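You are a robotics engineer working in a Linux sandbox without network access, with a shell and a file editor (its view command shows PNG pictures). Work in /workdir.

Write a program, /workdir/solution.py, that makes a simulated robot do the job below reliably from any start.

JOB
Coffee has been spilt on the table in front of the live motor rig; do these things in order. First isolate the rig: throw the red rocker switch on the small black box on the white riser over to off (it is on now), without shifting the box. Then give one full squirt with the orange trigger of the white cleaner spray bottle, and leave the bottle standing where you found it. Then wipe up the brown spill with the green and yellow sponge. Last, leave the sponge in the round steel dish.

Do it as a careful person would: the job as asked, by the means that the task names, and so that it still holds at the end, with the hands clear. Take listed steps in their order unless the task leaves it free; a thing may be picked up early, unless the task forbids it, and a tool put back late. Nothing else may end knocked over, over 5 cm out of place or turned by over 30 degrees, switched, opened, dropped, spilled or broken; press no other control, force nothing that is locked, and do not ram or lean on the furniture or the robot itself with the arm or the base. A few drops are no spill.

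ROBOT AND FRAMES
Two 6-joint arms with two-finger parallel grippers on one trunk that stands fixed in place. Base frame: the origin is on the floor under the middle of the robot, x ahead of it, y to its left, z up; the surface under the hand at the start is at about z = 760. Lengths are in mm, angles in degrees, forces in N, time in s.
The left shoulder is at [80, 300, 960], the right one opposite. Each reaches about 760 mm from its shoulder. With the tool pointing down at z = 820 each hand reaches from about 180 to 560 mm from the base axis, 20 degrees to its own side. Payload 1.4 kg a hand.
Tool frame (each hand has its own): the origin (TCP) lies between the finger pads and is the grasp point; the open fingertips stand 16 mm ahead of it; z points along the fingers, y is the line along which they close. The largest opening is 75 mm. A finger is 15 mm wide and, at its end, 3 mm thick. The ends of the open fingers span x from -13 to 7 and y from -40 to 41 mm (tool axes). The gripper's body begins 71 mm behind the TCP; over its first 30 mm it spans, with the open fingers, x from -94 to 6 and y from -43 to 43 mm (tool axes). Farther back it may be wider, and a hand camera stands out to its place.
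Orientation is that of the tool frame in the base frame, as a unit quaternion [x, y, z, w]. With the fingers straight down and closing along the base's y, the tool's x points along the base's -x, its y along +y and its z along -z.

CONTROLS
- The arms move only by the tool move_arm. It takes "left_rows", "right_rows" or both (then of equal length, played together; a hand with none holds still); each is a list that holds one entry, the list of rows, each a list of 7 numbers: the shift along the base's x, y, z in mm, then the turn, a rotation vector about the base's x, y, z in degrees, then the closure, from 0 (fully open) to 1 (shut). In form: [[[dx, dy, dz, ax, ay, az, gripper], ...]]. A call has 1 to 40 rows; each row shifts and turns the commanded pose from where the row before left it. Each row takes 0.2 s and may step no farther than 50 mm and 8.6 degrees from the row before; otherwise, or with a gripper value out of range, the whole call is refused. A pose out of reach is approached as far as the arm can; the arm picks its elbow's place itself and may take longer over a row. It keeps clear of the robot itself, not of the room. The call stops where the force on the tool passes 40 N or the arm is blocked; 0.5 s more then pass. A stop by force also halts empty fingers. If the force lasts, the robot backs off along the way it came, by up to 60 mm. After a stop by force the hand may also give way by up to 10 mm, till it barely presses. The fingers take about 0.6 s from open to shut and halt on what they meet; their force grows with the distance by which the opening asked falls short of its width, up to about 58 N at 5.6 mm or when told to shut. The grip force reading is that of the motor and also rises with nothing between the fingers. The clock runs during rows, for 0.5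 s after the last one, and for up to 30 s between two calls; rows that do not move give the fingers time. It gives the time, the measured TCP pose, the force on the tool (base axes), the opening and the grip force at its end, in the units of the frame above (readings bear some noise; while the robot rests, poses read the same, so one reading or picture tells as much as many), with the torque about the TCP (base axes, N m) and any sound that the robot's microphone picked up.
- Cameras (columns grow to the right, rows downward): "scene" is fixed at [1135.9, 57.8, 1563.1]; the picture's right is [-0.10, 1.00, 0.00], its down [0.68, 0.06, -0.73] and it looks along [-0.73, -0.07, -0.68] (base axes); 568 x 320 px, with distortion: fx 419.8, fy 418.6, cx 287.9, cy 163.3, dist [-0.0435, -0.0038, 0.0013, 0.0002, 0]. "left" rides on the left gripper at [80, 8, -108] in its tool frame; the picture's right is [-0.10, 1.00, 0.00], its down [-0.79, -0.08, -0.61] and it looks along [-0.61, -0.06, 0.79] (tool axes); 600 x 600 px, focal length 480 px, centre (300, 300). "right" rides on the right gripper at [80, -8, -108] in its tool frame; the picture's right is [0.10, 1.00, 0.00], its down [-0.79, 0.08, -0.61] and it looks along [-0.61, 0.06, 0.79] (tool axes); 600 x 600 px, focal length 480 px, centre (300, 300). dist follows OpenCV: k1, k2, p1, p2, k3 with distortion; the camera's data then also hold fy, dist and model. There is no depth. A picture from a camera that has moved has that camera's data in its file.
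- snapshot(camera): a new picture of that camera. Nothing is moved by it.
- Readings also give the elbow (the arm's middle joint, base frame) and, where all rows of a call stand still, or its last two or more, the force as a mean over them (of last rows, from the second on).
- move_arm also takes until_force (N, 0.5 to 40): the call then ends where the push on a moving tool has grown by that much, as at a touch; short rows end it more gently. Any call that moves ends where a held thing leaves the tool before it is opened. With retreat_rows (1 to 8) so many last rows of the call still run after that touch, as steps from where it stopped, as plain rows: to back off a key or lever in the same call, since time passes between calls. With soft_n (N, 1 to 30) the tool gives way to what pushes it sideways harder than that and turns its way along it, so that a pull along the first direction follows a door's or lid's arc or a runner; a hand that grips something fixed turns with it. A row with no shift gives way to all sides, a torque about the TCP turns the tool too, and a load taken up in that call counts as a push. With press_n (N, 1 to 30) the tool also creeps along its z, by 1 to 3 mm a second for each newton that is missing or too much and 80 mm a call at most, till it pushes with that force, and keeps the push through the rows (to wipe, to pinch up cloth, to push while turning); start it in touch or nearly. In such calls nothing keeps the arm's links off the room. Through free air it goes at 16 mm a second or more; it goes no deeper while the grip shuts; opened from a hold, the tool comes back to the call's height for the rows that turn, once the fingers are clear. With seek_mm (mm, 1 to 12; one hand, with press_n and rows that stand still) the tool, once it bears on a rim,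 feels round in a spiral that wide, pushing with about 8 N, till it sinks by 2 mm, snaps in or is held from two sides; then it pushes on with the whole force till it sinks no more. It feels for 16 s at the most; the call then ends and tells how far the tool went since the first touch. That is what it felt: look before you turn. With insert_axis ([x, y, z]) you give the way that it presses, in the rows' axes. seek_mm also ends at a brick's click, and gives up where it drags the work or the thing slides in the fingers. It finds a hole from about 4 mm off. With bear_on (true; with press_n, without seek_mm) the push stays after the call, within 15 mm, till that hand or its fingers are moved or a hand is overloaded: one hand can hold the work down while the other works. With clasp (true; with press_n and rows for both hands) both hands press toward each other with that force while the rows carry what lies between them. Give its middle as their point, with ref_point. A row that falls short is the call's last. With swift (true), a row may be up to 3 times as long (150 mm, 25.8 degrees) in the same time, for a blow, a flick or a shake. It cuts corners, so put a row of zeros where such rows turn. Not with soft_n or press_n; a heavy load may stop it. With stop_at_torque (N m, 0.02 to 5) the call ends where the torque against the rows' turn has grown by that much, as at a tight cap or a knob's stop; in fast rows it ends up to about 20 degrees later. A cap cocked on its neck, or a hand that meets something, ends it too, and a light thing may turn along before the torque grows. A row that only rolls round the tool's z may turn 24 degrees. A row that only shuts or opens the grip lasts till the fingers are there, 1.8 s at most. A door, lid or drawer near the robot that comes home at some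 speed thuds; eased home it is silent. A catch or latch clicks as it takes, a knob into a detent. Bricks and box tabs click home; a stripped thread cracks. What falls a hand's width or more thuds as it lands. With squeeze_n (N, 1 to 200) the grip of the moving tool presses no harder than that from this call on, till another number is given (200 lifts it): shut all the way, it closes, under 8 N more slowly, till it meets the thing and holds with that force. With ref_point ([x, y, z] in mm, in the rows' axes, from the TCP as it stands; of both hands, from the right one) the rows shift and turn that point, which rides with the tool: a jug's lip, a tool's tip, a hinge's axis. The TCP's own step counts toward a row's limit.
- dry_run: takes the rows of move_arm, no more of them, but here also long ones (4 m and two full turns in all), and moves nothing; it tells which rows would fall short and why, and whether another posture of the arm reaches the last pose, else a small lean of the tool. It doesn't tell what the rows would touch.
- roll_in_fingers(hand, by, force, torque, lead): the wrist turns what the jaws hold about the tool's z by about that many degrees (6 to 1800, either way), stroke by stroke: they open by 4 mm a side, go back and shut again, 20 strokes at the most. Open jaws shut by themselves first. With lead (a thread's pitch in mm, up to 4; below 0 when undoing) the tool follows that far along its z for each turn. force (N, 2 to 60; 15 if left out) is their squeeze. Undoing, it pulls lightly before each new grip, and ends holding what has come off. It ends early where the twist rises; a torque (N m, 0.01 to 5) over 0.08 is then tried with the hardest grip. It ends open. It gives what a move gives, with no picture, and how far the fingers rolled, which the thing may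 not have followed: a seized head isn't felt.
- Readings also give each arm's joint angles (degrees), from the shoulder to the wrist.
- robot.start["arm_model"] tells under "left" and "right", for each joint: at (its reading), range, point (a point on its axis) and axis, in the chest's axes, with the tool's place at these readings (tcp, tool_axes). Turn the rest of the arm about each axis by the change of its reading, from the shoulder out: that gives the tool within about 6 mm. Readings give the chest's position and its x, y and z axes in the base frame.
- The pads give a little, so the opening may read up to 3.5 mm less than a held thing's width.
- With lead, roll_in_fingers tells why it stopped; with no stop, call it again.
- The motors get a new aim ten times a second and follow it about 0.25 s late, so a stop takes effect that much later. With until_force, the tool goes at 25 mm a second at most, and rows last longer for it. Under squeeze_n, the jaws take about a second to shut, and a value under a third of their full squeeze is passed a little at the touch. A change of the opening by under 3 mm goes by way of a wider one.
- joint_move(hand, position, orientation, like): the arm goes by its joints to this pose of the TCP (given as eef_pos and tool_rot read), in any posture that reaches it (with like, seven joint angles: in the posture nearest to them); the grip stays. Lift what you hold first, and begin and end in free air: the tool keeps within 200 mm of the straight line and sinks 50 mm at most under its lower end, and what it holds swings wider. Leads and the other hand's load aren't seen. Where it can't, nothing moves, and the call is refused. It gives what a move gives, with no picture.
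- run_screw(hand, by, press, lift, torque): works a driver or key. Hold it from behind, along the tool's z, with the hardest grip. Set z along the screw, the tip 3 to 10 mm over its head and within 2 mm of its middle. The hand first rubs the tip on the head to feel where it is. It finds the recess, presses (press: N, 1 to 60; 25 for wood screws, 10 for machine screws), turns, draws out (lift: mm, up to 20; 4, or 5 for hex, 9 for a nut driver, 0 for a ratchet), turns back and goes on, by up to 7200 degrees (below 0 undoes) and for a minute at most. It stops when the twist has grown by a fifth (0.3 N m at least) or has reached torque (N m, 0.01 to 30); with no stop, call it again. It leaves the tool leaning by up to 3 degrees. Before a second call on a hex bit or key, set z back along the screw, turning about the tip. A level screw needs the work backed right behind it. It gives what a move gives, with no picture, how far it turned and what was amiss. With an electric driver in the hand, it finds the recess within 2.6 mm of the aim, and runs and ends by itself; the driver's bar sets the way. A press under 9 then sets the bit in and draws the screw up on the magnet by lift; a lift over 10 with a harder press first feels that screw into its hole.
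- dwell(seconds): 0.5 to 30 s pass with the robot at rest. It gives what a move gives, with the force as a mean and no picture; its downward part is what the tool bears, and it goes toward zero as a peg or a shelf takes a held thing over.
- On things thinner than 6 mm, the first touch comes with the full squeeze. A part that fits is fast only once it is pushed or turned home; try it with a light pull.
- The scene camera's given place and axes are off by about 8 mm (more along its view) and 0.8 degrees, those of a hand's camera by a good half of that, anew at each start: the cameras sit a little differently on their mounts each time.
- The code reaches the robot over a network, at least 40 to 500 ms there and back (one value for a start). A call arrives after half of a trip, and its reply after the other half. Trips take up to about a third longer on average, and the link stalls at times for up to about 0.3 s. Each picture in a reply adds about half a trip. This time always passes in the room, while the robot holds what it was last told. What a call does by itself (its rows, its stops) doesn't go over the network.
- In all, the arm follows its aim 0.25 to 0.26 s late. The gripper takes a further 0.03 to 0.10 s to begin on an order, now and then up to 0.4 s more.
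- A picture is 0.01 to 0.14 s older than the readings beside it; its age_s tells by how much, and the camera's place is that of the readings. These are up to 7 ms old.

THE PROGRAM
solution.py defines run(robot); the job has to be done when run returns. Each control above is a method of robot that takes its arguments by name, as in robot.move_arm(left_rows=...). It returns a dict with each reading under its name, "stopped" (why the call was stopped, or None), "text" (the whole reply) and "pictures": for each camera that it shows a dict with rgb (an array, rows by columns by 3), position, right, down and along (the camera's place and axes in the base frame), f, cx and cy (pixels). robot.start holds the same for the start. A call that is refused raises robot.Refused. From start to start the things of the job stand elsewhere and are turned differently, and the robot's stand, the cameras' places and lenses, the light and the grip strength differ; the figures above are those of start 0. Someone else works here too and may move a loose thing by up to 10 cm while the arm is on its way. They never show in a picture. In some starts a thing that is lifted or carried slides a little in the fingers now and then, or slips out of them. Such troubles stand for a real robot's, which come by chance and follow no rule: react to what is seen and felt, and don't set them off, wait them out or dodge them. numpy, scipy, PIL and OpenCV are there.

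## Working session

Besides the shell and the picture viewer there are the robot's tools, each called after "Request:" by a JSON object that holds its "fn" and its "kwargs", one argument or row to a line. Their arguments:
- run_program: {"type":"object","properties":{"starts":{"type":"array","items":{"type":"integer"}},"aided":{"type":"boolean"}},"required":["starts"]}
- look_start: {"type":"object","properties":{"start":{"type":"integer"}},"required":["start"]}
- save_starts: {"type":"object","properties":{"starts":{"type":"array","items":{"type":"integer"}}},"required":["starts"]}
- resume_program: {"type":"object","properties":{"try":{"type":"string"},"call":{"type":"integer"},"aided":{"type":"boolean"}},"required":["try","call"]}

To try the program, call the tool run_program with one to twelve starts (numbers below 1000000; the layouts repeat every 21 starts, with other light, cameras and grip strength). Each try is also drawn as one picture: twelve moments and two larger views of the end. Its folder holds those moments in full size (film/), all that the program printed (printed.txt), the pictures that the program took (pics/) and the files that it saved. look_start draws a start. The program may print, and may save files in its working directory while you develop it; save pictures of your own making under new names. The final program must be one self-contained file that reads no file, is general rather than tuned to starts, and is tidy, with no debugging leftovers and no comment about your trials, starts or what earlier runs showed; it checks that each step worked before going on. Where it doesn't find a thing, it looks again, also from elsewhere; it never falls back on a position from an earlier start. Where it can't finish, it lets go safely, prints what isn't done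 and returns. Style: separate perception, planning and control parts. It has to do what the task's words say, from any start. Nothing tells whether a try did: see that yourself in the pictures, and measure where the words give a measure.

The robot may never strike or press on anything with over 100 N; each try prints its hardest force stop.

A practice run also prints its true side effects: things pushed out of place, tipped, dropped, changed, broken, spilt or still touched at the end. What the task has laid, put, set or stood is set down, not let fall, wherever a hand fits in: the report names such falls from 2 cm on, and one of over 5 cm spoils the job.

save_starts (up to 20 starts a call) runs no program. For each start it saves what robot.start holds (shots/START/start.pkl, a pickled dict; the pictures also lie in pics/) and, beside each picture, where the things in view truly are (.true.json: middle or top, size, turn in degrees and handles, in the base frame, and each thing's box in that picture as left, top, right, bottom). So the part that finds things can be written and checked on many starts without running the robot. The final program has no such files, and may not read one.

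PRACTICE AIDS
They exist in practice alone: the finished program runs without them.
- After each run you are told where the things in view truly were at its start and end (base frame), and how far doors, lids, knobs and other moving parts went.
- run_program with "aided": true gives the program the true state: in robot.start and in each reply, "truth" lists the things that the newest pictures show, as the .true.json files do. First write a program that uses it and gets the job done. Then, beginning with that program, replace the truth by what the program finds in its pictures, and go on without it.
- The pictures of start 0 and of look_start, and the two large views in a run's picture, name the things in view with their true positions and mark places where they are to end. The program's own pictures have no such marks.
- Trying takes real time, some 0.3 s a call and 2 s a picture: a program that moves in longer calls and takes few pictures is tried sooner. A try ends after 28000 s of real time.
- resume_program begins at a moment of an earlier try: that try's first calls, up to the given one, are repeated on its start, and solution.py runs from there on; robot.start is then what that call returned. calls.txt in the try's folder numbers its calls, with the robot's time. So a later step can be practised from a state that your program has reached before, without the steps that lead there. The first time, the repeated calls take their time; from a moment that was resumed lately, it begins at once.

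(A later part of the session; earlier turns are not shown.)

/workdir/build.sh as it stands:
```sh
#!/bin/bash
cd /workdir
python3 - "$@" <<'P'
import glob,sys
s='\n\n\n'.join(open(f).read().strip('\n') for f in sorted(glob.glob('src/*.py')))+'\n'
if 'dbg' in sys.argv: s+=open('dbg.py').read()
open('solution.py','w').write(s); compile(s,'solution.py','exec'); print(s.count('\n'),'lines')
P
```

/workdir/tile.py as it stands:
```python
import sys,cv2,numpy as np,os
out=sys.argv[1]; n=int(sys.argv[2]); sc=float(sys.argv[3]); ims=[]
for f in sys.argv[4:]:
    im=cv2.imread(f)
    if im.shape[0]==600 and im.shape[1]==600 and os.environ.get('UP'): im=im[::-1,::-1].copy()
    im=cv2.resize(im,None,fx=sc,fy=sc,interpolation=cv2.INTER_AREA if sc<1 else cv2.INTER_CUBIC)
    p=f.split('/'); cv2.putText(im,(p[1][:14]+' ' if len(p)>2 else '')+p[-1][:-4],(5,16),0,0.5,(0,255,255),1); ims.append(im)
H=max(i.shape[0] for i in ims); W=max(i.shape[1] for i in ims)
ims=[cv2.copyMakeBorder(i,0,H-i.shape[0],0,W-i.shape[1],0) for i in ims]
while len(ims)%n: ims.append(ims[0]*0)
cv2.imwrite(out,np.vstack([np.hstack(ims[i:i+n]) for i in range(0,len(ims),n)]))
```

```bash
cd /workdir && cat src/35_spill* src/40_reach*
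```

```text
# ======================================================================================
# Perception: the spill
# ======================================================================================

@dataclass
class Spill:
    """The outline of a patch on the table, and whether all of it was in sight."""
    outline: np.ndarray
    whole: bool

    @property
    def middle(self):
        return (self.outline.min(axis=0) + self.outline.max(axis=0)) / 2


def find_spill(view):
    """The largest dark brown patch that lies on plain table, or None."""
    colours, best, best_area = view.colours, None, 800.0
    mask = (colours.match["brown"] * view.clear > 0.5).astype(np.uint8)
    mask = cv2.morphologyEx(mask, cv2.MORPH_OPEN, np.ones((3, 3), np.uint8))
    for contour in cv2.findContours(mask, cv2.RETR_EXTERNAL, cv2.CHAIN_APPROX_NONE)[0]:
        pixels = contour[:, 0].astype(float)
        outline = view.on_level(pixels, TABLE_Z)
        area = cv2.contourArea(outline[:, :2].astype(np.float32))
        if not best_area < area < 30000.0 or np.hypot(*outline.mean(axis=0)[:2]) > WORK_RADIUS:
            continue
        patch = cv2.drawContours(np.zeros_like(mask), [contour], 0, 1, cv2.FILLED)
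        ring = cv2.dilate(patch, None, iterations=8) > cv2.dilate(patch, None, iterations=4)
        ring &= view.clear > 0
        if ring.sum() < 20:
            continue
        plain = np.mean((np.abs(colours.warmth[ring]) < 0.25) & (colours.light[ring] > 0.4))
        if plain > 0.75 and np.median(colours.light[patch > 0]) < 0.45 * np.median(colours.light[ring]):
            whole = view.sees((pixels[:, None] + grid((-2, 2), (-2, 2))).reshape(-1, 2)).all()
            best, best_area = Spill(outline, bool(whole)), area
    return best


def stain_left(view, spill, pitch=2.0):
    """The area (mm2) on and round a spill's place that still has its tint; None if the place isn't in sight."""
    span = np.arange(-120.0, 120.1, pitch)
    spots = spill.middle + grid(span, span, (0.0,))
    outline = spill.outline[:, :2].astype(np.float32)
    outside = -np.array([cv2.pointPolygonTest(outline, spot, True) for spot in spots[:, :2].tolist()])
    pixels = view.project(spots)
    seen = view.sees(pixels)
    warmth = view.sample(cv2.GaussianBlur(view.colours.warmth, (0, 0), 2.0), pixels)
    near, around = outside < 18.0, seen & (outside > 18.0) & (outside < 45.0)
    if seen[near].mean() < 0.95:
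        return None
    excess = warmth[near & seen] - np.median(warmth[around])
    return float(np.sum(excess > 0.035) * pitch ** 2)


# ======================================================================================
# Planning: what the arms can reach, and what is in their way
# ======================================================================================

FINGERS_DOWN = np.diag([-1.0, 1.0, -1.0])
# Joint stiffness in N mm per radian, from the shoulder to the wrist.
STIFFNESS = np.array([80.0, 80.0, 80.0, 10.0, 10.0, 10.0]) * 1000.0
# Balls (x, y, z, radius) that cover the gripper's body and its camera, in the tool frame.
HAND_BALLS = np.array([*[(x, y, -92.0, 24.0) for x in (-72.0, -44.0, -16.0) for y in (-24.0, 24.0)],
                       (-44.0, 0.0, -125.0, 36.0), (30.0, 0.0, -118.0, 22.0), (84.0, 0.0, -114.0, 32.0)])
# Balls that cover one finger, with y counted outward from its pad.
FINGER_BALLS = np.array([(0.0, 1.0, 10.0, 6.0), (-8.0, 2.0, -10.0, 12.0), (-8.0, 4.0, -40.0, 15.0),
                         (-30.0, 4.0, -42.0, 15.0)])


@dataclass
class Pose:
    place: np.ndarray
    rot: np.ndarray

    def shifted(self, shift):
        return Pose(self.place + shift, self.rot)

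    def point(self, in_tool):
        return self.place + np.asarray(in_tool, float) @ self.rot.T

    def on(self, state):
        """This pose, given in a thing's own frame, in the room."""
        return Pose(placed(self.place, state), turn(UP * state[3]) @ self.rot)

    def toward(self, other, share):
        return Pose(self.place + share * (other.place - self.place),
                    turn(share * rotvec_of(other.rot @ self.rot.T)) @ self.rot)

    def steps_to(self, other, shift, swing):
        """The number of steps of at most this shift and swing that lead to the other pose."""
        return int(np.ceil(max(np.linalg.norm(other.place - self.place) / shift,
                               np.linalg.norm(rotvec_of(other.rot @ self.rot.T)) / swing, 1.0)))


def facing(yaw, tilt, cant=0.0):
    """Fingers tilted from straight down toward this yaw, and canted sideways; they close across the yaw."""
    return turn(UP * yaw) @ turn(X_AXIS * cant) @ turn(-Y_AXIS * tilt) @ FINGERS_DOWN


class Chain:
    """One arm's kinematics, worked for many postures at once."""

    def __init__(self, start, side):
        self.side = side
        model = start["arm_model"][side]
        self.live = [k for k, axis in enumerate(model["axis"]) if np.linalg.norm(axis) > 0.5]
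        chest, origin = np.array(start["chest axes"], float), np.array(start["chest position"], float)
        self.at = np.array(model["at"], float)[self.live]
        self.low, self.high = np.array(model["range"], float)[self.live].T
        self.points = np.array(model["point"], float)[self.live] @ chest + origin
        axes = np.array(model["axis"], float)[self.live] @ chest
        self.axes = axes / np.linalg.norm(axes, axis=1, keepdims=True)
        self.tcp = np.array(model["tcp"], float) @ chest + origin
        self.rot = Rotation.from_matrix((np.array(model["tool_axes"], float) @ chest).T).as_matrix()
        self.shoulder = self.points[0]

    def bearing(self, place):
        return yaw_of(np.asarray(place)[:3] - self.shoulder)

    def forward(self, angles):
        """The tool's places and turns, and the joints' points and axes, at these postures."""
        rot, shift = np.tile(np.eye(3), (len(angles), 1, 1)), np.zeros((len(angles), 3))
        points, axes = [], []
        for point, axis, change in zip(self.points, self.axes, (angles - self.at).T):
            points.append(rot @ point + shift)
            axes.append(rot @ axis)
            rot = rot @ Rotation.from_rotvec(np.outer(change, axis), degrees=True).as_matrix()
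            shift = points[-1] - rot @ point
        return rot @ self.tcp + shift, rot @ self.rot, np.stack(points, axis=1), np.stack(axes, axis=1)

    def solve(self, poses):
        """Postures for these poses, and the degrees each keeps from the joints' limits (below 0: out of reach)."""
        places, rots = np.array([pose.place for pose in poses]), np.array([pose.rot for pose in poses])
        angles = np.tile(self.at, (len(poses), 1))
        for _ in range(40):
            place, rot, points, axes = self.forward(angles)
            miss = np.c_[places - place, 200.0 * Rotation.from_matrix(rots @ rot.transpose(0, 2, 1)).as_rotvec()]
            slope = np.concatenate([np.cross(axes, place[:, None] - points), 200.0 * axes], axis=2)
            normal = slope @ slope.transpose(0, 2, 1) + 200.0 * np.eye(len(self.at))
            change = np.degrees(np.linalg.solve(normal, slope @ miss[:, :, None])[:, :, 0])
            change /= np.maximum(np.abs(change).max(axis=1, keepdims=True) / 15.0, 1.0)
            angles = np.clip(angles + change, self.low, self.high)
        low = self.low + [0.0, 0.0, 22.0, 0.0, 0.0, 0.0]  # The elbow is all but straight short of its limit.
        spare = np.minimum(angles - low, self.high - angles).min(axis=1)
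        miss = np.linalg.norm(miss, axis=1)
        return angles, np.where(miss < 1.0, spare, np.minimum(spare, 0.0) - miss)

    def give(self, pose):
        """How many mm the soft joints let the tool give way for each N on it (a matrix)."""
        place, _, points, axes = self.forward(self.solve([pose])[0])
        slope = np.cross(axes[0], place - points[0])
        return slope.T @ (slope / STIFFNESS[:, None])

    def balls(self, angles, gap):
        """Middles (posture, ball, xyz) and radii of balls that cover the forearm and the hand."""
        place, rot, points, _ = self.forward(angles)
        hand = np.vstack([HAND_BALLS, *[np.c_[on_finger(FINGER_BALLS[:, :3], sign, gap), FINGER_BALLS[:, 3]]
                                        for sign in (-1, 1)]])
        forearm = [points[:, 2] + share * (points[:, 3] - points[:, 2]) for share in np.linspace(0.2, 1.0, 6)]
        links = np.stack([*forearm, points[:, 4], (points[:, 3] + points[:, 5]) / 2], axis=1)
        middles = np.concatenate([links, place[:, None] + hand[:, :3] @ rot.transpose(0, 2, 1)], axis=1)
        return middles, np.r_[np.full(links.shape[1], 38.0), hand[:, 3]]


@dataclass
class Block:
    """An upright slab with rounded corners, which the arms keep off."""
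    middle: np.ndarray
    yaw: float
    length: float
    width: float
    radius: float
    bottom: float
    top: float

    def distance(self, points):
        local = (points - self.middle) @ turn(UP * self.yaw)
        beyond = np.abs(local[..., :2]) - [self.length / 2 - self.radius, self.width / 2 - self.radius]
        beside = np.linalg.norm(np.maximum(beyond, 0.0), axis=-1) + np.minimum(beyond.max(axis=-1), 0.0) - self.radius
        above = np.maximum(points[..., 2] - self.top, self.bottom - points[..., 2])
        outside = np.hypot(np.maximum(beside, 0.0), np.maximum(above, 0.0))
        return outside + np.minimum(np.maximum(beside, above), 0.0)


@dataclass
class Balls:
    """The other arm, as something to keep off."""
    middles: np.ndarray
    radii: np.ndarray

    def distance(self, points):
        return (cdist(points.reshape(-1, 3), self.middles) - self.radii).min(axis=1).reshape(points.shape[:-1])


def rig_block(switch, front, top):
    """Part of what the switch box stands on or before, from `front` mm behind the box and up to `top` mm over it."""
    place = switch[:3]
    away = yaw_of(place) + wrap(switch[3] + 90.0 - yaw_of(place), 180.0)
    middle = place + (front + 200.0) * heading(away) - 90.0 * heading(away + 90.0)
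    return Block(middle, away, 400.0, 600.0, 0.0, TABLE_Z, place[2] + top)


def blocks_of(thing, state):
    """The room that a thing takes up; that of the switch takes in the riser."""
    place, yaw = state[:3], state[3]
    if thing is BOTTLE:
        return [Block(place, yaw, 111.0, 58.0, 25.0, TABLE_Z, TABLE_Z + 150.0),
                Block(place, yaw, 66.0, 44.0, 22.0, TABLE_Z, TABLE_Z + 185.0),
                Block(place + 9.0 * heading(yaw), yaw, 100.0, 34.0, 10.0, thing.level - 20.0, thing.level + 52.0)]
    if thing is SWITCH:
        return [Block(place, yaw, 70.0, 32.0, 4.0, TABLE_Z, place[2] + 6.0), rig_block(state, -50.0, -20.0)]
    if thing is DISH:
        return [Block(place, 0.0, 2 * thing.radius, 2 * thing.radius, thing.radius, TABLE_Z, thing.level)]
    return [Block(place, yaw, thing.length, thing.width, 8.0, TABLE_Z, thing.level)]


def trunk_blocks(chains):
    return [Block(np.zeros(3), 0.0, 180.0, 600.0, 0.0, 0.0, 1020.0),
            *[Block(chain.shoulder, 0.0, 120.0, 120.0, 60.0, 0.0, 1020.0) for chain in chains]]


@dataclass
class Space:
    """One arm among the things in its way. `load` lists balls (x, y, z, radius) of what it holds."""
    chain: Chain
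    blocks: list
    gap: float = FULL_GAP
    load: np.ndarray = field(default_factory=lambda: np.zeros((0, 4)))

    def margins(self, poses):
        """For each pose, the degrees left to the joints' limits and the mm left to the nearest block."""
        angles, spare = self.chain.solve(poses)
        middles, radii = self.chain.balls(angles, self.gap)
        middles = np.concatenate([middles, np.array([pose.point(self.load[:, :3]) for pose in poses])], axis=1)
        radii = np.r_[radii, self.load[:, 3]]
        return spare, np.min([(block.distance(middles) - radii).min(axis=1) for block in self.blocks], axis=0)

    def least_margins(self, plans):
        """The least of both margins over each plan, which is a list of poses."""
        starts = np.cumsum([0] + [len(plan) for plan in plans[:-1]])
        return [np.minimum.reduceat(each, starts) for each in self.margins([pose for plan in plans for pose in plan])]

    def ease(self, plans):
        """For each plan: 1 if it has reach and room to spare, below 0 if it lacks either."""
        spare, room = self.least_margins(plans)
        return np.minimum(np.minimum(spare / 14.0, room / 35.0), 1.0)

    def route(self, start, goal):
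        """Poses that lead to the goal: straight, or drawn up and back where something is in the way."""
        def aside(pose, up, back):
            return pose.shifted(up * UP - back * heading(self.chain.bearing(pose.place)))

        def room_along(routes):
            spare, room = self.least_margins(
                [[a.toward(b, share) for a, b in zip([start] + route, route)
                  for share in np.linspace(0.0, 1.0, a.steps_to(b, 30.0, 12.0) + 1)[1:]] for route in routes])
            return np.minimum(room, enough) + 5.0 * np.minimum(spare, 0.0)

        enough = min(28.0, *self.margins([start, goal])[1]) - 2.0
        if room_along([[goal]])[0] >= enough:
            return [goal]
        routes, costs = [[goal]], [0.0]
        for up, back in product((0.0, 50.0, 110.0), (-50.0, 0.0, 70.0, 150.0)):
            for vias in ([start.toward(goal, 0.5)], [start], [goal], [start, goal]):
                routes.append([aside(via, up, back) for via in vias] + [goal])
                costs.append(2.0 + len(vias) + (up + abs(back)) / 50.0)
        room = room_along(routes)
        best = int(np.argmax(room - costs))
        if room[best] < min(enough, 0.0) - 5.0:
            raise Blocked("there is no clear way for the arm")
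        return routes[best]
```

```bash
cd /workdir && cat src/50_plans* src/60_control*
```

```text
# ======================================================================================
# Planning: the poses for each step
# ======================================================================================

# The edge of the shut fingertips that comes down first when they are tilted, in the tool frame.
FINGERTIP = np.array([5.5, 0.0, 16.0])
# The rocker is pressed this far from its pivot, where its raised end stands this high over the pivot.
ROCKER_LEVER, ROCKER_TOP = 8.5, 7.4
# Where the fingers take the spray head, in its own frame: across the collar and the trigger, clear of the head.
TRIGGER_GRIP = np.array([15.0, 0.0, -13.0])
SPONGE_GRIP_DEPTH = 6.0
SPONGE_HELD_Z = SPONGE.level - SPONGE_GRIP_DEPTH
CARRY_LIFT = 20.0
WIPE_MARGIN = 12.0


@dataclass
class Plan:
    """Poses for one arm, how well they suit it (below 0: not at all), and the tilt of its fingers."""
    side: str
    poses: list
    score: float
    tilt: float = 0.0


def choose(space, options, state=(0.0, 0.0, 0.0, 0.0)):
    """The best of these options; each is (poses in the frame of a thing in this state, cost, tilt)."""
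    ease = space.ease([[pose.on(state) for pose in poses] for poses, _, _ in options])
    scores = np.where(ease > 0.0, ease * np.exp([-cost for _, cost, _ in options]), ease)
    poses, _, tilt = options[int(np.argmax(scores))]
    return Plan(space.chain.side, poses, float(scores.max()), tilt)


def park_pose(chain):
    return Pose(np.array([260.0, chain.shoulder[1], 1000.0]), facing(0.0, 8.0))


def lookouts(chain, tall):
    """Poses from which a hand sees the table, or (tall) what stands high over it; the likeliest first."""
    inward = -np.sign(chain.shoulder[1])
    if tall:
        stands = [(310, 80, 1070, 8, 52), (330, 150, 1070, 25, 48), (310, 0, 1090, -8, 55), (320, 170, 1090, 5, 40),
                  (310, 110, 1090, 45, 55), (300, 0, 1090, -30, 55)]
    else:
        stands = [(270, 170, 1040, 20, 15), (250, 40, 1010, 0, 0), (290, 40, 1060, 0, 25), (250, 200, 1010, 35, 0),
                  (260, -60, 1020, -20, 8), (330, 230, 1070, 35, 25)]
    return [Pose(np.array([x, chain.shoulder[1] + inward * y, z]), facing(inward * yaw, tilt))
            for x, y, z, yaw, tilt in stands]


def plan_look(space, mount, point, distance):
    """A pose that has this point in the part of the picture that the fingers leave free."""
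    sight = mount.place + distance * turn(-Y_AXIS * 21.0) @ UP
    options = []
    for swing, tilt, farther in product(range(-45, 46, 15), range(0, 46, 5), (0.0, 60.0)):
        rot = facing(space.chain.bearing(point) + swing, tilt)
        options.append(([Pose(point - rot @ (sight + farther * UP), rot)],
                        0.004 * abs(swing) + 0.008 * abs(tilt - 20) + 0.004 * farther, tilt))
    return choose(space, options)


def plan_press(space, switch):
    """Stations on the way to the rocker, the last with the fingertips on its middle, as high as its raised end."""
    options = []
    for swing, tilt in product(range(-30, 31, 10), range(25, 71, 5)):
        yaw = space.chain.bearing(switch) + swing - switch[3]
        rot = facing(yaw, tilt)
        touch = Pose(ROCKER_TOP * UP - rot @ FINGERTIP, rot)
        poses = [touch.shifted(up * UP - back * heading(yaw)) for up, back in ((80, 90), (48, 35), (22, 0), (0, 0))]
        options.append((poses, 0.012 * abs(tilt - 35) + 0.004 * abs(swing), tilt))
    return choose(space, options, switch)


def plan_squeeze(space, bottle):
    """Stations on the way to the spray head, the last with the open fingers beside its collar and trigger."""
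    options = []
    for yaw, swing, tilt, slack in product((-90, 90), (-10, 0, 10), (90, 85, 80, 75), (0, 12, 25)):
        ahead = heading(yaw + swing)
        grip = Pose(TRIGGER_GRIP - 9.0 * ahead - 0.2 * (90 - tilt) * UP, facing(yaw + swing, tilt))
        far = Pose(grip.place - (100.0 - slack) * ahead + slack * UP, facing(yaw + swing, tilt - slack))
        options.append(([far, grip.shifted(-50.0 * ahead), grip.shifted(-26.0 * ahead), grip],
                        0.03 * (90 - tilt) + 0.03 * abs(swing) + 0.003 * slack, tilt))
    return choose(space, options, bottle)


def held_sponge(tilt, points):
    """Points given from the middle of the sponge's top, in the frame of the tool that holds it at this tilt."""
    return (np.asarray(points, float) + SPONGE_GRIP_DEPTH * UP) @ facing(0.0, tilt)


def sponge_load(tilt):
    middles = held_sponge(tilt, grid((-28.0, 0.0, 28.0), (-14.0, 14.0), (-SPONGE.height / 2,)))
    return np.c_[middles, np.full(len(middles), 18.0)]


def sponge_bounds(tilt):
    """Corner points of a box, in the tool frame, that holds the sponge even if it has slid in the fingers."""
    return held_sponge(tilt, grid((-60.0, 60.0), (-38.0, 38.0), (8.0, -SPONGE.height - 8.0)))


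def plan_grasp(space, sponge, tilt):
    """Stations on the way down to the sponge, the last with the open fingers beside its long sides."""
    options = []
    for yaw, cant in product((0, 180), (-20, -10, 0, 10, 20)):
        grip = Pose(-SPONGE_GRIP_DEPTH * UP, facing(yaw, tilt, cant))
        poses = [grip.shifted(up * UP - back * heading(yaw)) for up, back in ((100, 35), (48, 8), (0, 0))]
        options.append((poses, 0.04 * abs(cant), tilt))
    return choose(space, options, sponge)


def plan_wipe(space, spill, tilt, margin):
    """The two ends of each lane over the spill, in turn; the sponge's long side leads."""
    options = []
    for swing, overrun in product(range(-60, 61, 10), (margin, margin - 15.0, margin - 30.0)):
        yaw = space.chain.bearing(spill.middle) + swing
        frame = turn(UP * yaw)
        (near, right, _), (far, left, _) = (spill.outline @ frame).min(axis=0), (spill.outline @ frame).max(axis=0)
        reach = max((far - near) / 2 + margin - 0.35 * SPONGE.length, 8.0)
        lanes = (near + far) / 2 + np.linspace(-reach, reach, 2 + int(reach // 25.0))
        ends = (right - overrun, left + overrun)[::-int(np.sign(space.chain.shoulder[1]))]
        poses = [Pose(frame @ [lane, end, SPONGE_HELD_Z], facing(yaw, tilt)) for lane in lanes for end in ends]
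        options.append((poses, 0.005 * abs(swing) + 0.015 * (margin - overrun), tilt))
    return choose(space, options)


def plan_stand_off(space, spill, dish, tilt):
    """A pose with the sponge just over the table on the dish's side, out of the other hand's view of the spill."""
    options = []
    for swing, distance in product(range(-75, 76, 15), (150.0, 180.0)):
        place = spill.middle + distance * heading(yaw_of(dish[:3] - spill.middle) + swing)
        place[2] = SPONGE_HELD_Z + CARRY_LIFT
        options.append(([Pose(place, facing(space.chain.bearing(place), tilt))], 0.004 * abs(swing), tilt))
    return choose(space, options)


def plan_set_down(space, dish, tilt):
    """Poses with the sponge over the dish and on its floor, in the dish's own frame."""
    options = []
    for swing, lean in product(range(-60, 61, 15), (0, 8, 16)):
        rot = facing(space.chain.bearing(dish) + swing - dish[3], tilt + lean)
        floor = Pose((SPONGE_HELD_Z - TABLE_Z - DISH.depth + 0.4 * lean) * UP, rot)
        over = floor.shifted((DISH.depth + 18.0 + 0.4 * lean) * UP)
        options.append(([over, floor], 0.004 * abs(swing) + 0.04 * lean, tilt))
    return choose(space, options, dish)


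def looks_round_dish(space, over):
    """The pose over the dish's last place, then others near it from which to look past the held sponge."""
    ahead = heading(space.chain.bearing(over.place))
    poses = [over.shifted(up * UP - back * ahead + left * np.cross(UP, ahead))
             for up, back, left in ((25, 60, 0), (25, 130, 0), (25, 50, 70), (25, 50, -70), (25, -50, 0))]
    return [over] + [pose for pose, ease in zip(poses, space.ease([[pose] for pose in poses])) if ease > 0.0]


def plan_sponge_work(space_for, sponge, spill, dish):
    """The grasp that also lets the arm reach the dish and, if there is one, wipe the spill.

    `space_for(thing, tilt)` gives the arm's space when it works at that thing, holding the sponge at that tilt.
    """
    plans = []
    for tilt in (10, 18, 25, 32, 38):
        plan = plan_grasp(space_for(SPONGE, None), sponge, tilt)
        plan.score = min(plan.score, plan_set_down(space_for(DISH, tilt), dish, tilt).score)
        if spill is not None:
            plan.score = min(plan.score, plan_wipe(space_for(None, tilt), spill, tilt, WIPE_MARGIN).score)
        plan.score *= np.exp(-0.015 * abs(tilt - 22) * np.sign(plan.score))
        plans.append(plan)
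    return max(plans, key=lambda plan: plan.score)
# ======================================================================================
# Control
# ======================================================================================

FAST, STEADY, SLOW = 36.0, 16.0, 8.0
SWING = 7.5
MOST_ROWS = 40
STILL = (np.zeros(3), np.zeros(3))
LEVEL = np.array([1.0, 1.0, 0.0])
LEAST_HOLD = 15.0


def steps_along(shift, pace, swing=(0.0, 0.0, 0.0)):
    """Even (shift, turn) steps that add up to this shift and turn."""
    count = int(np.ceil(max(np.linalg.norm(shift) / pace, np.linalg.norm(swing) / SWING, 1.0)))
    return [(np.divide(shift, count), np.divide(swing, count))] * count


class Arm:
    """One arm with its hand and camera. `readings` is shared by both arms and always holds the newest."""

    def __init__(self, robot, readings, side):
        self.robot, self.readings, self.side = robot, readings, side
        self.chain = Chain(robot.start, side)
        self.closure = 0.0
        self.lean = np.zeros(3)
        self.held_tilt = None
        first = View(robot.start["pictures"][side], self._read_pose())
        mount = calibrate_mount(first)
        self.mount, self.calibrated = mount or first.mount, mount is not None

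    def _read_pose(self):
        return (np.array(self.readings[f"{self.side}_eef_pos"], float),
                Rotation.from_quat(self.readings[f"{self.side}_tool_rot"]).as_matrix())

    @property
    def pose(self):
        """The tool's pose as read, turned by the lean that its camera has shown."""
        place, rot = self._read_pose()
        return Pose(place, turn(self.lean) @ rot)

    @property
    def gap(self):
        return float(self.readings[f"{self.side}_finger_gap"])

    def outline(self):
        angles = np.array(self.readings[f"{self.side}_joint angles"], float)[self.chain.live]
        middles, radii = self.chain.balls(angles[None], self.gap)
        return Balls(middles[0], radii)

    def look(self):
        picture = self.robot.snapshot(camera=self.side)["pictures"][self.side]
        if not self.calibrated and self.gap > FULL_GAP - 2.0:
            mount = calibrate_mount(View(picture, self._read_pose()))
            self.mount, self.calibrated = mount or self.mount, mount is not None
        held = None if self.held_tilt is None else sponge_bounds(self.held_tilt)
        view = View(picture, self._read_pose(), self.mount, self.gap, held)
        view.lean = self.lean
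        return view

    def _call(self, steps, **options):
        rows = [[*map(float, shift), *map(float, swing), self.closure] for shift, swing in steps]
        try:
            reply = self.robot.move_arm(**{f"{self.side}_rows": [rows]}, **options)
        except self.robot.Refused as refusal:
            raise Blocked(f"a move of the {self.side} arm was refused: {refusal}") from refusal
        self.readings.update(reply)
        return reply

    def send(self, steps, **options):
        """Plays (shift, turn) steps up to the first call that is stopped, and gives the last reply."""
        for first in range(0, len(steps), MOST_ROWS):
            reply = self._call(steps[first:first + MOST_ROWS], **options)
            if self.held_tilt is not None and reply["stopped"]:
                self._call([STILL] * 6)
            if self.held_tilt is not None and self.gap < LEAST_HOLD:
                self.held_tilt = None
                raise Slipped("the sponge has slipped out of the fingers")
            if reply["stopped"]:
                break
        return reply

    def shift(self, shift, pace=SLOW):
        """Shifts the commanded pose, wherever the tool has got to."""
        return self.send(steps_along(shift, pace))

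    def follow(self, poses, pace=FAST):
        """Goes through these poses in straight lines."""
        steps = []
        for here, there in zip([self.pose] + poses, poses):
            steps += steps_along(there.place - here.place, pace, rotvec_of(there.rot @ here.rot.T))
        stopped = self.send(steps)["stopped"]
        if stopped:
            raise Blocked(f"the {self.side} arm was stopped: {stopped}")

    def settle(self, pose, tolerance, pace=SLOW, tries=4):
        """Goes to a pose, and makes up for what the soft joints leave of the way."""
        for _ in range(tries):
            self.follow([pose], pace)
            if np.linalg.norm(self.pose.place - pose.place) < tolerance:
                return

    def grip(self, closure, force=200.0, shift=(0.0, 0.0, 0.0)):
        """Opens (0) or shuts (1) the fingers with at most this force, while the hand makes this shift."""
        self.closure = closure
        return self.send([(np.divide(shift, 4), np.zeros(3))] * 4 + [STILL] * 4, squeeze_n=force)

    def push_down(self, spot, most_force):
        """Presses the shut fingertips straight down on a spot until it clicks, and lifts them again.

        The soft joints would let the tips slide outward, so each step leans back by as much.
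        """
        step_force = 0.7
        harder = -step_force * self.chain.give(self.pose) @ UP
        sent = np.zeros(3)
        for step in [(spot - self.pose.point(FINGERTIP)) * UP] + [harder] * int(most_force / step_force):
            step = step + 0.7 * (spot - self.pose.point(FINGERTIP)) * LEVEL
            reply = self.shift(step)
            sent += step
            if reply["stopped"] or "click" in reply.get("heard", "") or (spot - self.pose.point(FINGERTIP))[2] > 13.0:
                break
        self.shift(10.0 * UP - sent, STEADY)

    def scrub(self, lanes, force):
        """Presses the sponge on the table from just over the first lane, and rubs each lane to and fro.

        The sponge trails the commanded pose, so each stroke is sent farther by as much as the last fell short.
        """
        pressing = (self.pose.place - lanes[0][0].place) * UP + force * self.chain.give(lanes[0][0]) @ UP
        aim, lag, drift = self.pose.place * LEVEL, 14.0, np.zeros(3)
        self.shift(-pressing)
        for start, end in lanes:
            for here, there in ((start.place, end.place), (end.place, start.place)):
                along = (there - here) / np.linalg.norm(there - here)
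                goal = (there + lag * along + drift) * LEVEL
                ahead = ((goal - aim) @ along) * along
                self.send(steps_along(goal - aim - ahead, STEADY) + steps_along(ahead, STEADY))
                aim, short = goal, (there - self.pose.place) * LEVEL
                lag = np.clip(lag + 0.6 * short @ along, 0.0, 30.0)
                drift = np.clip(drift + 0.6 * (short - (short @ along) * along), -20.0, 20.0)
        self.shift((self.pose.place - aim) * LEVEL + pressing + 10.0 * UP, STEADY)
```

```bash
cd /workdir && cat src/70_job* dbg.py dev.py pics.sh
```

```text
# ======================================================================================
# The job
# ======================================================================================

TRIGGER_FORCE = 35.0
# The fingers' opening when they have pulled the trigger all the way to the collar.
PULLED_GAPS = (46.0, 54.0)
SPONGE_FORCE = 12.0
CLEAN_AREA = 120.0


class Room:
    """What is known of the things, and how the arms get about among them and look for them."""

    def __init__(self, robot):
        readings = dict(robot.start)
        self.arms = {side: Arm(robot, readings, side) for side in SIDES}
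        self.trackers = {thing: Tracker(thing) for thing in (SWITCH, BOTTLE, SPONGE, DISH)}

    def state(self, thing):
        return self.trackers[thing].state

    def other(self, arm):
        return next(other for other in self.arms.values() if other is not arm)

    def space(self, arm, at=None, tilt=None):
        """The arm among all that is in its way but the thing it works at; with a tilt, it holds the sponge so."""
        tilt = arm.held_tilt if tilt is None else tilt
        blocks = trunk_blocks([each.chain for each in self.arms.values()]) + [self.other(arm).outline()]
        if self.state(SWITCH) is not None:
            blocks.append(rig_block(self.state(SWITCH), 90.0, 150.0))
        carried = tilt is not None or self.other(arm).held_tilt is not None
        for thing, tracker in self.trackers.items():
            if tracker.state is not None and thing is not at and not (thing is SPONGE and carried):
                blocks += blocks_of(thing, tracker.state)
        return Space(arm.chain, blocks) if tilt is None else Space(arm.chain, blocks, 45.0, sponge_load(tilt))

    def travel(self, arm, pose):
        arm.follow(self.space(arm).route(arm.pose, pose))

    def park(self, arm):
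        if np.linalg.norm(arm.pose.place - park_pose(arm.chain).place) > 25.0:
            self.travel(arm, park_pose(arm.chain))

    def withdraw(self):
        """Draws both hands straight back from where they stand, as nothing is known of the room yet."""
        for arm in self.arms.values():
            here, park = arm.pose, park_pose(arm.chain)
            arm.follow([here.shifted([min(park.place[0] + 20.0 - here.place[0], 0.0), 0.0, 30.0]), park])

    def note(self, arm, view, thing):
        """Takes in what a view of this arm's shows of a thing, and tells whether it shows it."""
        seen = self.trackers[thing].update(view)
        if seen:
            arm.lean = view.lean
        return seen

    def views_round(self, first, tall):
        """Views from one lookout after another, of this arm first and then of the other."""
        for arm in (first, self.other(first)):
            if arm.held_tilt is not None:
                continue
            if self.other(arm).held_tilt is None:
                self.park(self.other(arm))
            for pose in lookouts(arm.chain, tall):
                if self.space(arm).ease([[pose]])[0] > 0.0:
                    with suppress(Blocked):
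                        self.travel(arm, pose)
                    yield arm, arm.look()
            self.park(arm)

    def views_of(self, arm, point, distance):
        """Views of a point on the table, from about this distance and then from farther off."""
        for farther in (0.0, 70.0, 140.0):
            plan = plan_look(self.space(arm), arm.mount, point, distance + farther)
            if plan.score > 0.0:
                self.travel(arm, plan.poses[0])
                yield arm.look()

    def search(self, things, first):
        """Looks round until all these things have been seen afresh."""
        missing = list(things)
        for arm, view in self.views_round(first, tall=things[0] in (SWITCH, BOTTLE)):
            missing = [thing for thing in missing if not self.note(arm, view, thing)]
            if not missing:
                return
        raise Trouble(f"the {missing[0].name} can't be found")

    def close_in(self, thing, make_plan, arms, stations):
        """Brings the fittest of these arms through a plan's first stations, looking at each.

        If the thing isn't where it was, the arm backs off, finds it again and gets a new plan.
        """
        for _ in range(6):
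            plan = max((make_plan(arm) for arm in arms), key=lambda plan: plan.score)
            if plan.score < 0.0:
                raise Trouble(f"the {thing.name} is out of reach")
            arm, passed = self.arms[plan.side], []
            self.park(self.other(arm))
            for station in plan.poses[:stations]:
                expected = self.state(thing)
                if passed:
                    arm.settle(station.on(expected), 4.0, STEADY, 2)
                else:
                    self.travel(arm, station.on(expected))
                passed.append(station.on(expected))
                seen = self.note(arm, arm.look(), thing)
                if not seen or flat_distance(self.state(thing), expected) > (18.0 if passed[1:] else 45.0):
                    break
            else:
                return arm, plan
            if passed[1:]:
                arm.follow(passed[-2::-1], STEADY)
            if not seen and not self.note(arm, arm.look(), thing):
                self.search([thing], arm)
        raise Trouble(f"the hand can't get to the {thing.name}")


class Job:
    """The four steps. Each returns only when it has seen or felt that it worked."""

    def __init__(self, robot):
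        self.room = Room(robot)
        self.left, self.right = (self.room.arms[side] for side in SIDES)
        self.wiper = None

    def isolate_rig(self):
        room, tracker = self.room, self.room.trackers[SWITCH]
        room.withdraw()
        room.search([BOTTLE, SWITCH], self.right)
        off_end = None
        for most_force in (7.0, 9.0, 11.0, 11.0):
            arm, plan = room.close_in(SWITCH, lambda arm: plan_press(room.space(arm, SWITCH), tracker.state),
                                      room.arms.values(), 2)
            far, near, over, touch = plan.poses
            off_end = off_end or np.sign(tracker.state[4])
            if off_end * tracker.state[4] > 0.0:
                lever = off_end * ROCKER_LEVER * X_AXIS
                arm.grip(1.0, 20.0)
                for station in (over.shifted(lever), touch.shifted(lever + 8.0 * UP)):
                    arm.settle(station.on(tracker.state), 2.0, tries=3)
                    room.note(arm, arm.look(), SWITCH)
                arm.settle(touch.shifted(lever + 7.0 * UP).on(tracker.state), 1.5, tries=3)
                arm.push_down(placed(lever + ROCKER_TOP * UP, tracker.state), most_force)
                arm.settle(near.on(tracker.state), 8.0, STEADY, 2)
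                arm.grip(0.0)
                tracker.forget_views()
            seen = room.note(arm, arm.look(), SWITCH)
            arm.follow([far.on(tracker.state)])
            if seen and off_end * tracker.state[4] < -5.0:
                return
        raise Trouble("the rocker doesn't go over")

    def squirt(self):
        room, tracker = self.room, self.room.trackers[BOTTLE]
        for _ in range(3):
            arm, plan = room.close_in(BOTTLE, lambda arm: plan_squeeze(room.space(arm, BOTTLE), tracker.state),
                                      room.arms.values(), 3)
            arm.settle(plan.poses[2].on(tracker.state), 1.5)
            room.note(arm, arm.look(), BOTTLE)
            found = tracker.state
            far, near, _, grip = (pose.on(found) for pose in plan.poses)
            arm.settle(grip, 2.0, 5.0, 3)
            # The hand yields toward the collar as the fingers shut, so that the bottle stays put.
            toward_collar = -5.5 * heading(found[3])
            reply = arm.grip(1.0, TRIGGER_FORCE, toward_collar)
            pulled = "click" in reply.get("heard", "") or PULLED_GAPS[0] < arm.gap < PULLED_GAPS[1]
            arm.grip(0.0, TRIGGER_FORCE, -toward_collar)
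            arm.follow([near], SLOW)
            arm.follow([far])
            tracker.forget_views()
            if not room.note(arm, arm.look(), BOTTLE):
                room.search([BOTTLE], arm)
            if flat_distance(tracker.state, found) > 35.0:
                print("The bottle no longer stands quite where it was found.")
            if pulled:
                return room.park(arm)
        raise Trouble("the trigger doesn't go all the way")

    def wipe(self):
        room = self.room
        spill = self.find_table_things()
        self.wiper = arm = max(room.arms.values(), key=lambda arm: self.plan_sponge(arm, spill).score)
        helper = room.other(arm)
        room.park(arm)
        as_helper_sees = self.look_closer(helper, spill, 380.0)
        watch = helper.pose
        room.park(helper)
        spill = self.look_closer(arm, spill, 260.0)
        for rounds in range(7):
            try:
                if arm.held_tilt is None:
                    self.take_sponge(spill)
                self.scrub(spill, min(3.5 + 0.5 * rounds, 5.5), min(WIPE_MARGIN + 5.0 * rounds, 25.0))
            except Slipped:
                self.find_sponge_again()
                continue
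            room.travel(helper, watch)
            stain = stain_left(helper.look(), as_helper_sees)
            room.park(helper)
            if stain is not None and stain < CLEAN_AREA:
                return
        raise Trouble("the table doesn't come clean")

    def put_sponge_away(self):
        room, arm = self.room, self.wiper
        for _ in range(5):
            try:
                if arm.held_tilt is None:
                    self.take_sponge(None)
                self.set_sponge_down()
            except Slipped:
                self.find_sponge_again()
            for view in room.views_of(arm, room.state(DISH)[:3], 280.0):
                if room.note(arm, view, DISH) and room.note(arm, view, SPONGE):
                    if lies_in_dish(room.trackers[SPONGE].latest, room.trackers[DISH].latest):
                        return room.park(arm)
                    break
        raise Trouble("the sponge doesn't come to lie in the dish")

    # ---- parts of the steps with the sponge ----

    def find_table_things(self):
        """Finds the sponge and the dish, and gives the spill."""
        room, spill = self.room, None
        for arm, view in room.views_round(self.left, tall=False):
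            for thing in (SPONGE, DISH):
                room.note(arm, view, thing)
            seen = find_spill(view)
            if seen is not None and (spill is None or not spill.whole):
                spill = seen
            if spill is not None and room.state(SPONGE) is not None and room.state(DISH) is not None:
                return spill
        raise Trouble("the spill, the sponge or the dish can't be found")

    def look_closer(self, arm, spill, distance):
        """The spill in terms of this arm's readings."""
        for view in self.room.views_of(arm, spill.middle, distance):
            seen = find_spill(view)
            if seen is not None and flat_distance(seen.middle, spill.middle) < 90.0:
                spill = seen
                if seen.whole:
                    break
        return spill

    def plan_sponge(self, arm, spill):
        room = self.room
        return plan_sponge_work(lambda at, tilt: room.space(arm, at, tilt), room.state(SPONGE), spill, room.state(DISH))

    def take_sponge(self, spill):
        room, arm = self.room, self.wiper
        _, plan = room.close_in(SPONGE, lambda arm: self.plan_sponge(arm, spill), [arm], 2)
        grip = plan.poses[-1].on(room.state(SPONGE))
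        arm.settle(plan.poses[1].on(room.state(SPONGE)), 2.5, tries=2)
        arm.settle(grip, 3.0, tries=2)
        arm.grip(1.0, SPONGE_FORCE)
        arm.held_tilt = plan.tilt
        room.trackers[SPONGE].forget_views()
        arm.settle(grip.shifted(CARRY_LIFT * UP), 6.0, tries=2)

    def find_sponge_again(self):
        room, arm = self.room, self.wiper
        lost = arm.pose
        arm.settle(lost.shifted(70.0 * UP), 10.0, STEADY, 3)
        arm.grip(0.0)
        place = np.r_[lost.place[:2], SPONGE.level]
        if not any(room.note(arm, view, SPONGE) for view in room.views_of(arm, place, 280.0)):
            room.search([SPONGE], arm)

    def scrub(self, spill, force, margin):
        room, arm = self.room, self.wiper
        ends = plan_wipe(room.space(arm), spill, arm.held_tilt, margin).poses
        room.travel(arm, ends[0].shifted(CARRY_LIFT * UP))
        arm.settle(ends[0].shifted(8.0 * UP), 4.0, tries=2)
        arm.scrub(list(zip(ends[::2], ends[1::2])), force)
        arm.settle(ends[-2].shifted(CARRY_LIFT * UP), 7.0, tries=2)
        room.travel(arm, plan_stand_off(room.space(arm), spill, room.state(DISH), arm.held_tilt).poses[0])

    def get_over_dish(self):
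        """Brings the sponge over the middle of the dish, and gives the poses over it and on its floor."""
        room, arm = self.room, self.wiper
        for _ in range(6):
            expected = room.state(DISH)
            plan = plan_set_down(room.space(arm, DISH), expected, arm.held_tilt)
            if plan.score < 0.0:
                raise Trouble("the dish is out of reach")
            over = plan.poses[0].on(expected)
            if arm.pose.place[2] < over.place[2] - 8.0:
                away = (arm.pose.place - over.place) * LEVEL
                if np.linalg.norm(away) > 200.0:
                    place = over.place * LEVEL + 180.0 * away / np.linalg.norm(away) + arm.pose.place * UP
                    room.travel(arm, Pose(place, facing(arm.chain.bearing(place), arm.held_tilt)))
                arm.settle(arm.pose.shifted((over.place - arm.pose.place + 4.0) * UP), 5.0, STEADY, 3)
            arm.follow(room.space(arm, DISH).route(arm.pose, over), 24.0)
            for k, pose in enumerate(looks_round_dish(room.space(arm), over)):
                arm.settle(pose, 4.0 if k == 0 else 20.0, STEADY, 2)
                if room.note(arm, arm.look(), DISH):
                    break
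            else:
                room.search([DISH], room.other(arm))
                room.park(room.other(arm))
            if k == 0 and flat_distance(room.state(DISH), expected) < 12.0:
                return [pose.on(room.state(DISH)) for pose in plan.poses]
        raise Trouble("the hand can't get over the dish")

    def set_sponge_down(self):
        arm = self.wiper
        over, floor = self.get_over_dish()
        arm.settle(over, 3.0, tries=2)
        arm.settle(floor.shifted(-1.0 * UP), 5.0, tries=2)
        arm.held_tilt = None
        arm.grip(0.0)
        arm.settle(floor.shifted(70.0 * UP), 10.0, STEADY, 3)

    def let_go(self):
        """Sets down what is held, opens the fingers and takes the hands out of the way."""
        for arm in self.room.arms.values():
            with suppress(Trouble):
                if arm.held_tilt is not None:
                    arm.held_tilt = None
                    arm.shift((SPONGE_HELD_Z - arm.pose.place[2]) * UP)
                arm.grip(0.0)
                if np.linalg.norm(arm.pose.place - park_pose(arm.chain).place) > 25.0:
                    arm.settle(arm.pose.shifted(-70.0 * arm.pose.rot[:, 2]), 15.0, STEADY, 2)
                    self.room.park(arm)


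def run(robot):
    job = Job(robot)
    steps = [("switching the rig off", job.isolate_rig), ("the squirt of cleaner", job.squirt),
             ("wiping up the spill", job.wipe), ("leaving the sponge in the dish", job.put_sponge_away)]
    for k, (_, step) in enumerate(steps):
        try:
            step()
        except (Trouble, robot.Refused) as trouble:
            job.let_go()
            print(f"Stopped because {trouble}. Not done: {', '.join(name for name, _ in steps[k:])}.")
            return
    print("Done: the rig is off, one squirt is given, the spill is wiped up and the sponge lies in the dish.")


# ---- development logging (not part of the final program) ----
import pickle as _pickle, traceback as _tb, time as _time
np.set_printoptions(precision=1, suppress=True, linewidth=200)
_LOG=[]; _T={}; _OUT=open('trace.txt','w')
def _p(*a): print(*a,file=_OUT); _OUT.flush()
class _Spy:
    def __init__(s,r): s.r=r; s.start=r.start; s.Refused=r.Refused; s.n=0
    def _note(s,rep,kind,kw):
        s.n+=1; _LOG.append((kind,rep))
        for t in rep.get('truth',[]): _T[t['name']]=t
    def move_arm(s,**kw):
        h='left' if 'left_rows' in kw else 'right'; rows=np.array(kw[h+'_rows'][0])
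        who='<'.join(f.name for f in [f for f in _tb.extract_stack()[::-1] if f.name not in ('move_arm','_call','send','follow','run','<module>')][:2])
        try: rep=s.r.move_arm(**kw)
        except s.Refused as e: _p('REFUSED',who,e); raise
        s._note(rep,'move',kw)
        extra={k:v for k,v in rep.items() if not k.startswith(('left_','right_','chest','left j','right j')) and k not in('t','text','truth','pictures') and v is not None}
        tr=''.join(f" {n[:3]}={_T[n]['now']}" for n in ('red motor switch','kitchen cleaner spray trigger') if n in _T and 'truth' in rep)
        _p(f"{s.n} t{rep['t']:.0f} {h[0]} {who} n{len(rows)} d{rows[:,:3].sum(0)} -> {np.array(rep[h+'_eef_pos'])} F{np.array(rep[h+'_wrist_force']).round()} gap {rep[h+'_finger_gap']}/{rep[h+'_grip_force']}{tr}",extra or '')
        return rep
    def snapshot(s,**kw):
        rep=s.r.snapshot(**kw); s._note(rep,'snap',kw); _p(f"{s.n} snap {kw['camera']} #{sum(k=='snap' for k,_ in _LOG)}"); return rep
    def __getattr__(s,k): return getattr(s.r,k)
_upd=Tracker.update
def _update(self,view):
    ok=_upd(self,view); n={'switch':'red motor switch','bottle':'kitchen cleaner spray','sponge':'sponge','dish':'steel parts dish'}[self.thing.name]
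    r=self.sightings[-1] if ok else None
    _p('   ',self.thing.name,*((r.state,f'sup {r.support:.2f} whole {r.whole:.2f} n{len(self.sightings)} lean',r.lean) if ok else ('NOT SEEN',)),*(('true',_T[n]['centre'],_T[n].get('now',_T[n].get('yaw',''))) if n in _T else ()))
    return ok
Tracker.update=_update
_VIEWS=[]; _look=Arm.look
def _lk(self):
    v=_look(self); _VIEWS.append((self.side,_LOG[-1][1]['pictures'][self.side],self._read_pose(),(self.mount.place,self.mount.axes),self.gap,self.held_tilt,self.lean.copy(),dict(_T))); return v
Arm.look=_lk
_sl=stain_left
def stain_left(*a):
    r=_sl(*a); _p('    stain',r); return r
_li=lies_in_dish
def lies_in_dish(sponge,dish):
    tcp=dish.view.tcp; _p('    sponge-dish',tcp + turn(dish.lean) @ turn(sponge.lean).T @ (sponge.state[:3] - tcp)-dish.state[:3]); return _li(sponge,dish)
_ci=Room.close_in
def _cl(self,thing,mp,arms,n):
    def mp2(arm):
        p=mp(arm); _p('    plan',thing.name,p.side,f'score {p.score:.2f} tilt {p.tilt}'); return p
    return _ci(self,thing,mp2,arms,n)
Room.close_in=_cl
_run=run
def run(robot):
    try: _run(_Spy(robot))
    except Exception: _p(_tb.format_exc()); print(_tb.format_exc()[-600:])
    finally: _pickle.dump(_VIEWS,open('views.pkl','wb'))
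import glob,pickle,json,sys
exec(''.join(open(f).read() for f in sorted(glob.glob('/workdir/src/*.py'))))
np.set_printoptions(precision=1,suppress=True,linewidth=200)
def rpose(d,h): return np.array(d[h+'_eef_pos'],float),Rotation.from_quat(d[h+'_tool_rot']).as_matrix()
def shot(s): return pickle.load(open(f'/workdir/shots/{s}/start.pkl','rb'))
def truth(s): return {t['name']:t for t in json.load(open(f'/workdir/shots/{s}/pics/000_scene.true.json'))['things']}
def xviews(run,h,start):
    s,l=pickle.load(open(glob.glob(f'/workdir/runs/{run}*/log.pkl')[0],'rb')); d0=shot(start)
    m=calibrate_mount(View(d0['pictures'][h],rpose(d0,h))); out=[]; d=dict(s)
    for e in l:
        d={**d,**e[1]}
        if h in e[1].get('pictures',{}) and e[0]!='start': out.append(View(e[1]['pictures'][h],rpose(d,h),m,d[h+'_finger_gap']))
    return out
def tile(ims,n,out='/workdir/mine/t.png',sc=1):
    H=max(i.shape[0] for i in ims); W=max(i.shape[1] for i in ims)
    ims=[cv2.copyMakeBorder(np.ascontiguousarray(i),0,H-i.shape[0],0,W-i.shape[1],0) for i in ims]
    while len(ims)%n: ims.append(ims[0]*0)
    im=np.vstack([np.hstack(ims[i:i+n]) for i in range(0,len(ims),n)])
    cv2.imwrite(out,cv2.resize(im,None,fx=sc,fy=sc,interpolation=cv2.INTER_AREA)[:,:,::-1])
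def draw(v,parts,im=None,z=1):
    im=cv2.resize(v.rgb,None,fx=z,fy=z,interpolation=cv2.INTER_CUBIC) if im is None else im
    for pts,c in parts:
        u=(v.project(pts)+.5)*z-.5
        cv2.polylines(im,[(cv2.convexHull(u.astype(np.float32))*16).astype(np.int32)],True,(0,255,255),1,cv2.LINE_AA,4)
    return im
def crop(v,parts,size=400):
    u=v.project(np.vstack([p for p,_ in parts])); c=(u.max(0)+u.min(0))/2; r=np.ptp(u,axis=0).max()*.65; z=size/(2*r)
    M=np.array([[z,0,size/2-z*c[0]],[0,z,size/2-z*c[1]]]); im=cv2.warpAffine(v.rgb,M,(size,size),flags=cv2.INTER_CUBIC)
    im=(255*(im/255.)**.7).astype(np.uint8)
    for pts,_ in parts:
        uu=v.project(pts)@M[:,:2].T+M[:,2]
        cv2.polylines(im,[(cv2.convexHull(uu.astype(np.float32))*16).astype(np.int32)],True,(0,255,255),1,cv2.LINE_AA,4)
    return im
def aim_lean(v,X,u):
    a=v.rays([u])[0]; a/=np.linalg.norm(a); b=X-v.eye; b/=np.linalg.norm(b); v.lean=v.lean+np.degrees(np.cross(a,b))
def blob_near(v,colour,X,minarea=60):
    m=cv2.morphologyEx(((v.colours.match[colour]*v.clear)>.5).astype(np.uint8),cv2.MORPH_OPEN,np.ones((7,7),np.uint8)); n,lab,st,c=cv2.connectedComponentsWithStats(m)
    u=v.project(X)[0]; k=[i for i in range(1,n) if st[i,4]>minarea]; return c[min(k,key=lambda i:np.linalg.norm(c[i]-u))]

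def held_pts(t): return None if t is None else sponge_bounds(t)
def rviews(run):
    out=[None]; ms={}
    for side,pic,pose,m,gap,t,lean,T in pickle.load(open(glob.glob(f'/workdir/runs/{run}*')[0]+'/views.pkl','rb')):
        out.append(lambda side=side,pic=pic,pose=pose,m=ms.setdefault(side,Mount(*m)),gap=gap,t=t,lean=lean,T=T: _mk(pic,pose,m,gap,t,lean,T))
    return out
def _mk(pic,pose,m,gap,t,lean,T):
    v=View(pic,pose,m,gap,held_pts(t)); v.lean=lean; v.T=T; v.tilt=t; return v
#!/bin/bash
# pics.sh run ncols scale idx...  (idx = snapshot number, from 1)
cd /workdir; r=$(ls -d runs/$1*); n=$2; sc=$3; shift 3; all=($(ls $r/pics/*.png | grep -v /000_)); F=""
for i in "$@"; do if [ $i -gt 0 ]; then F="$F ${all[$((i-1))]}"; else F="$F ${all[$i]}"; fi; done
UP=1 python3 tile.py mine/t.png $n $sc $F
```

```bash
cd /workdir && ./build.sh dbg
```

```text
1606 lines
```

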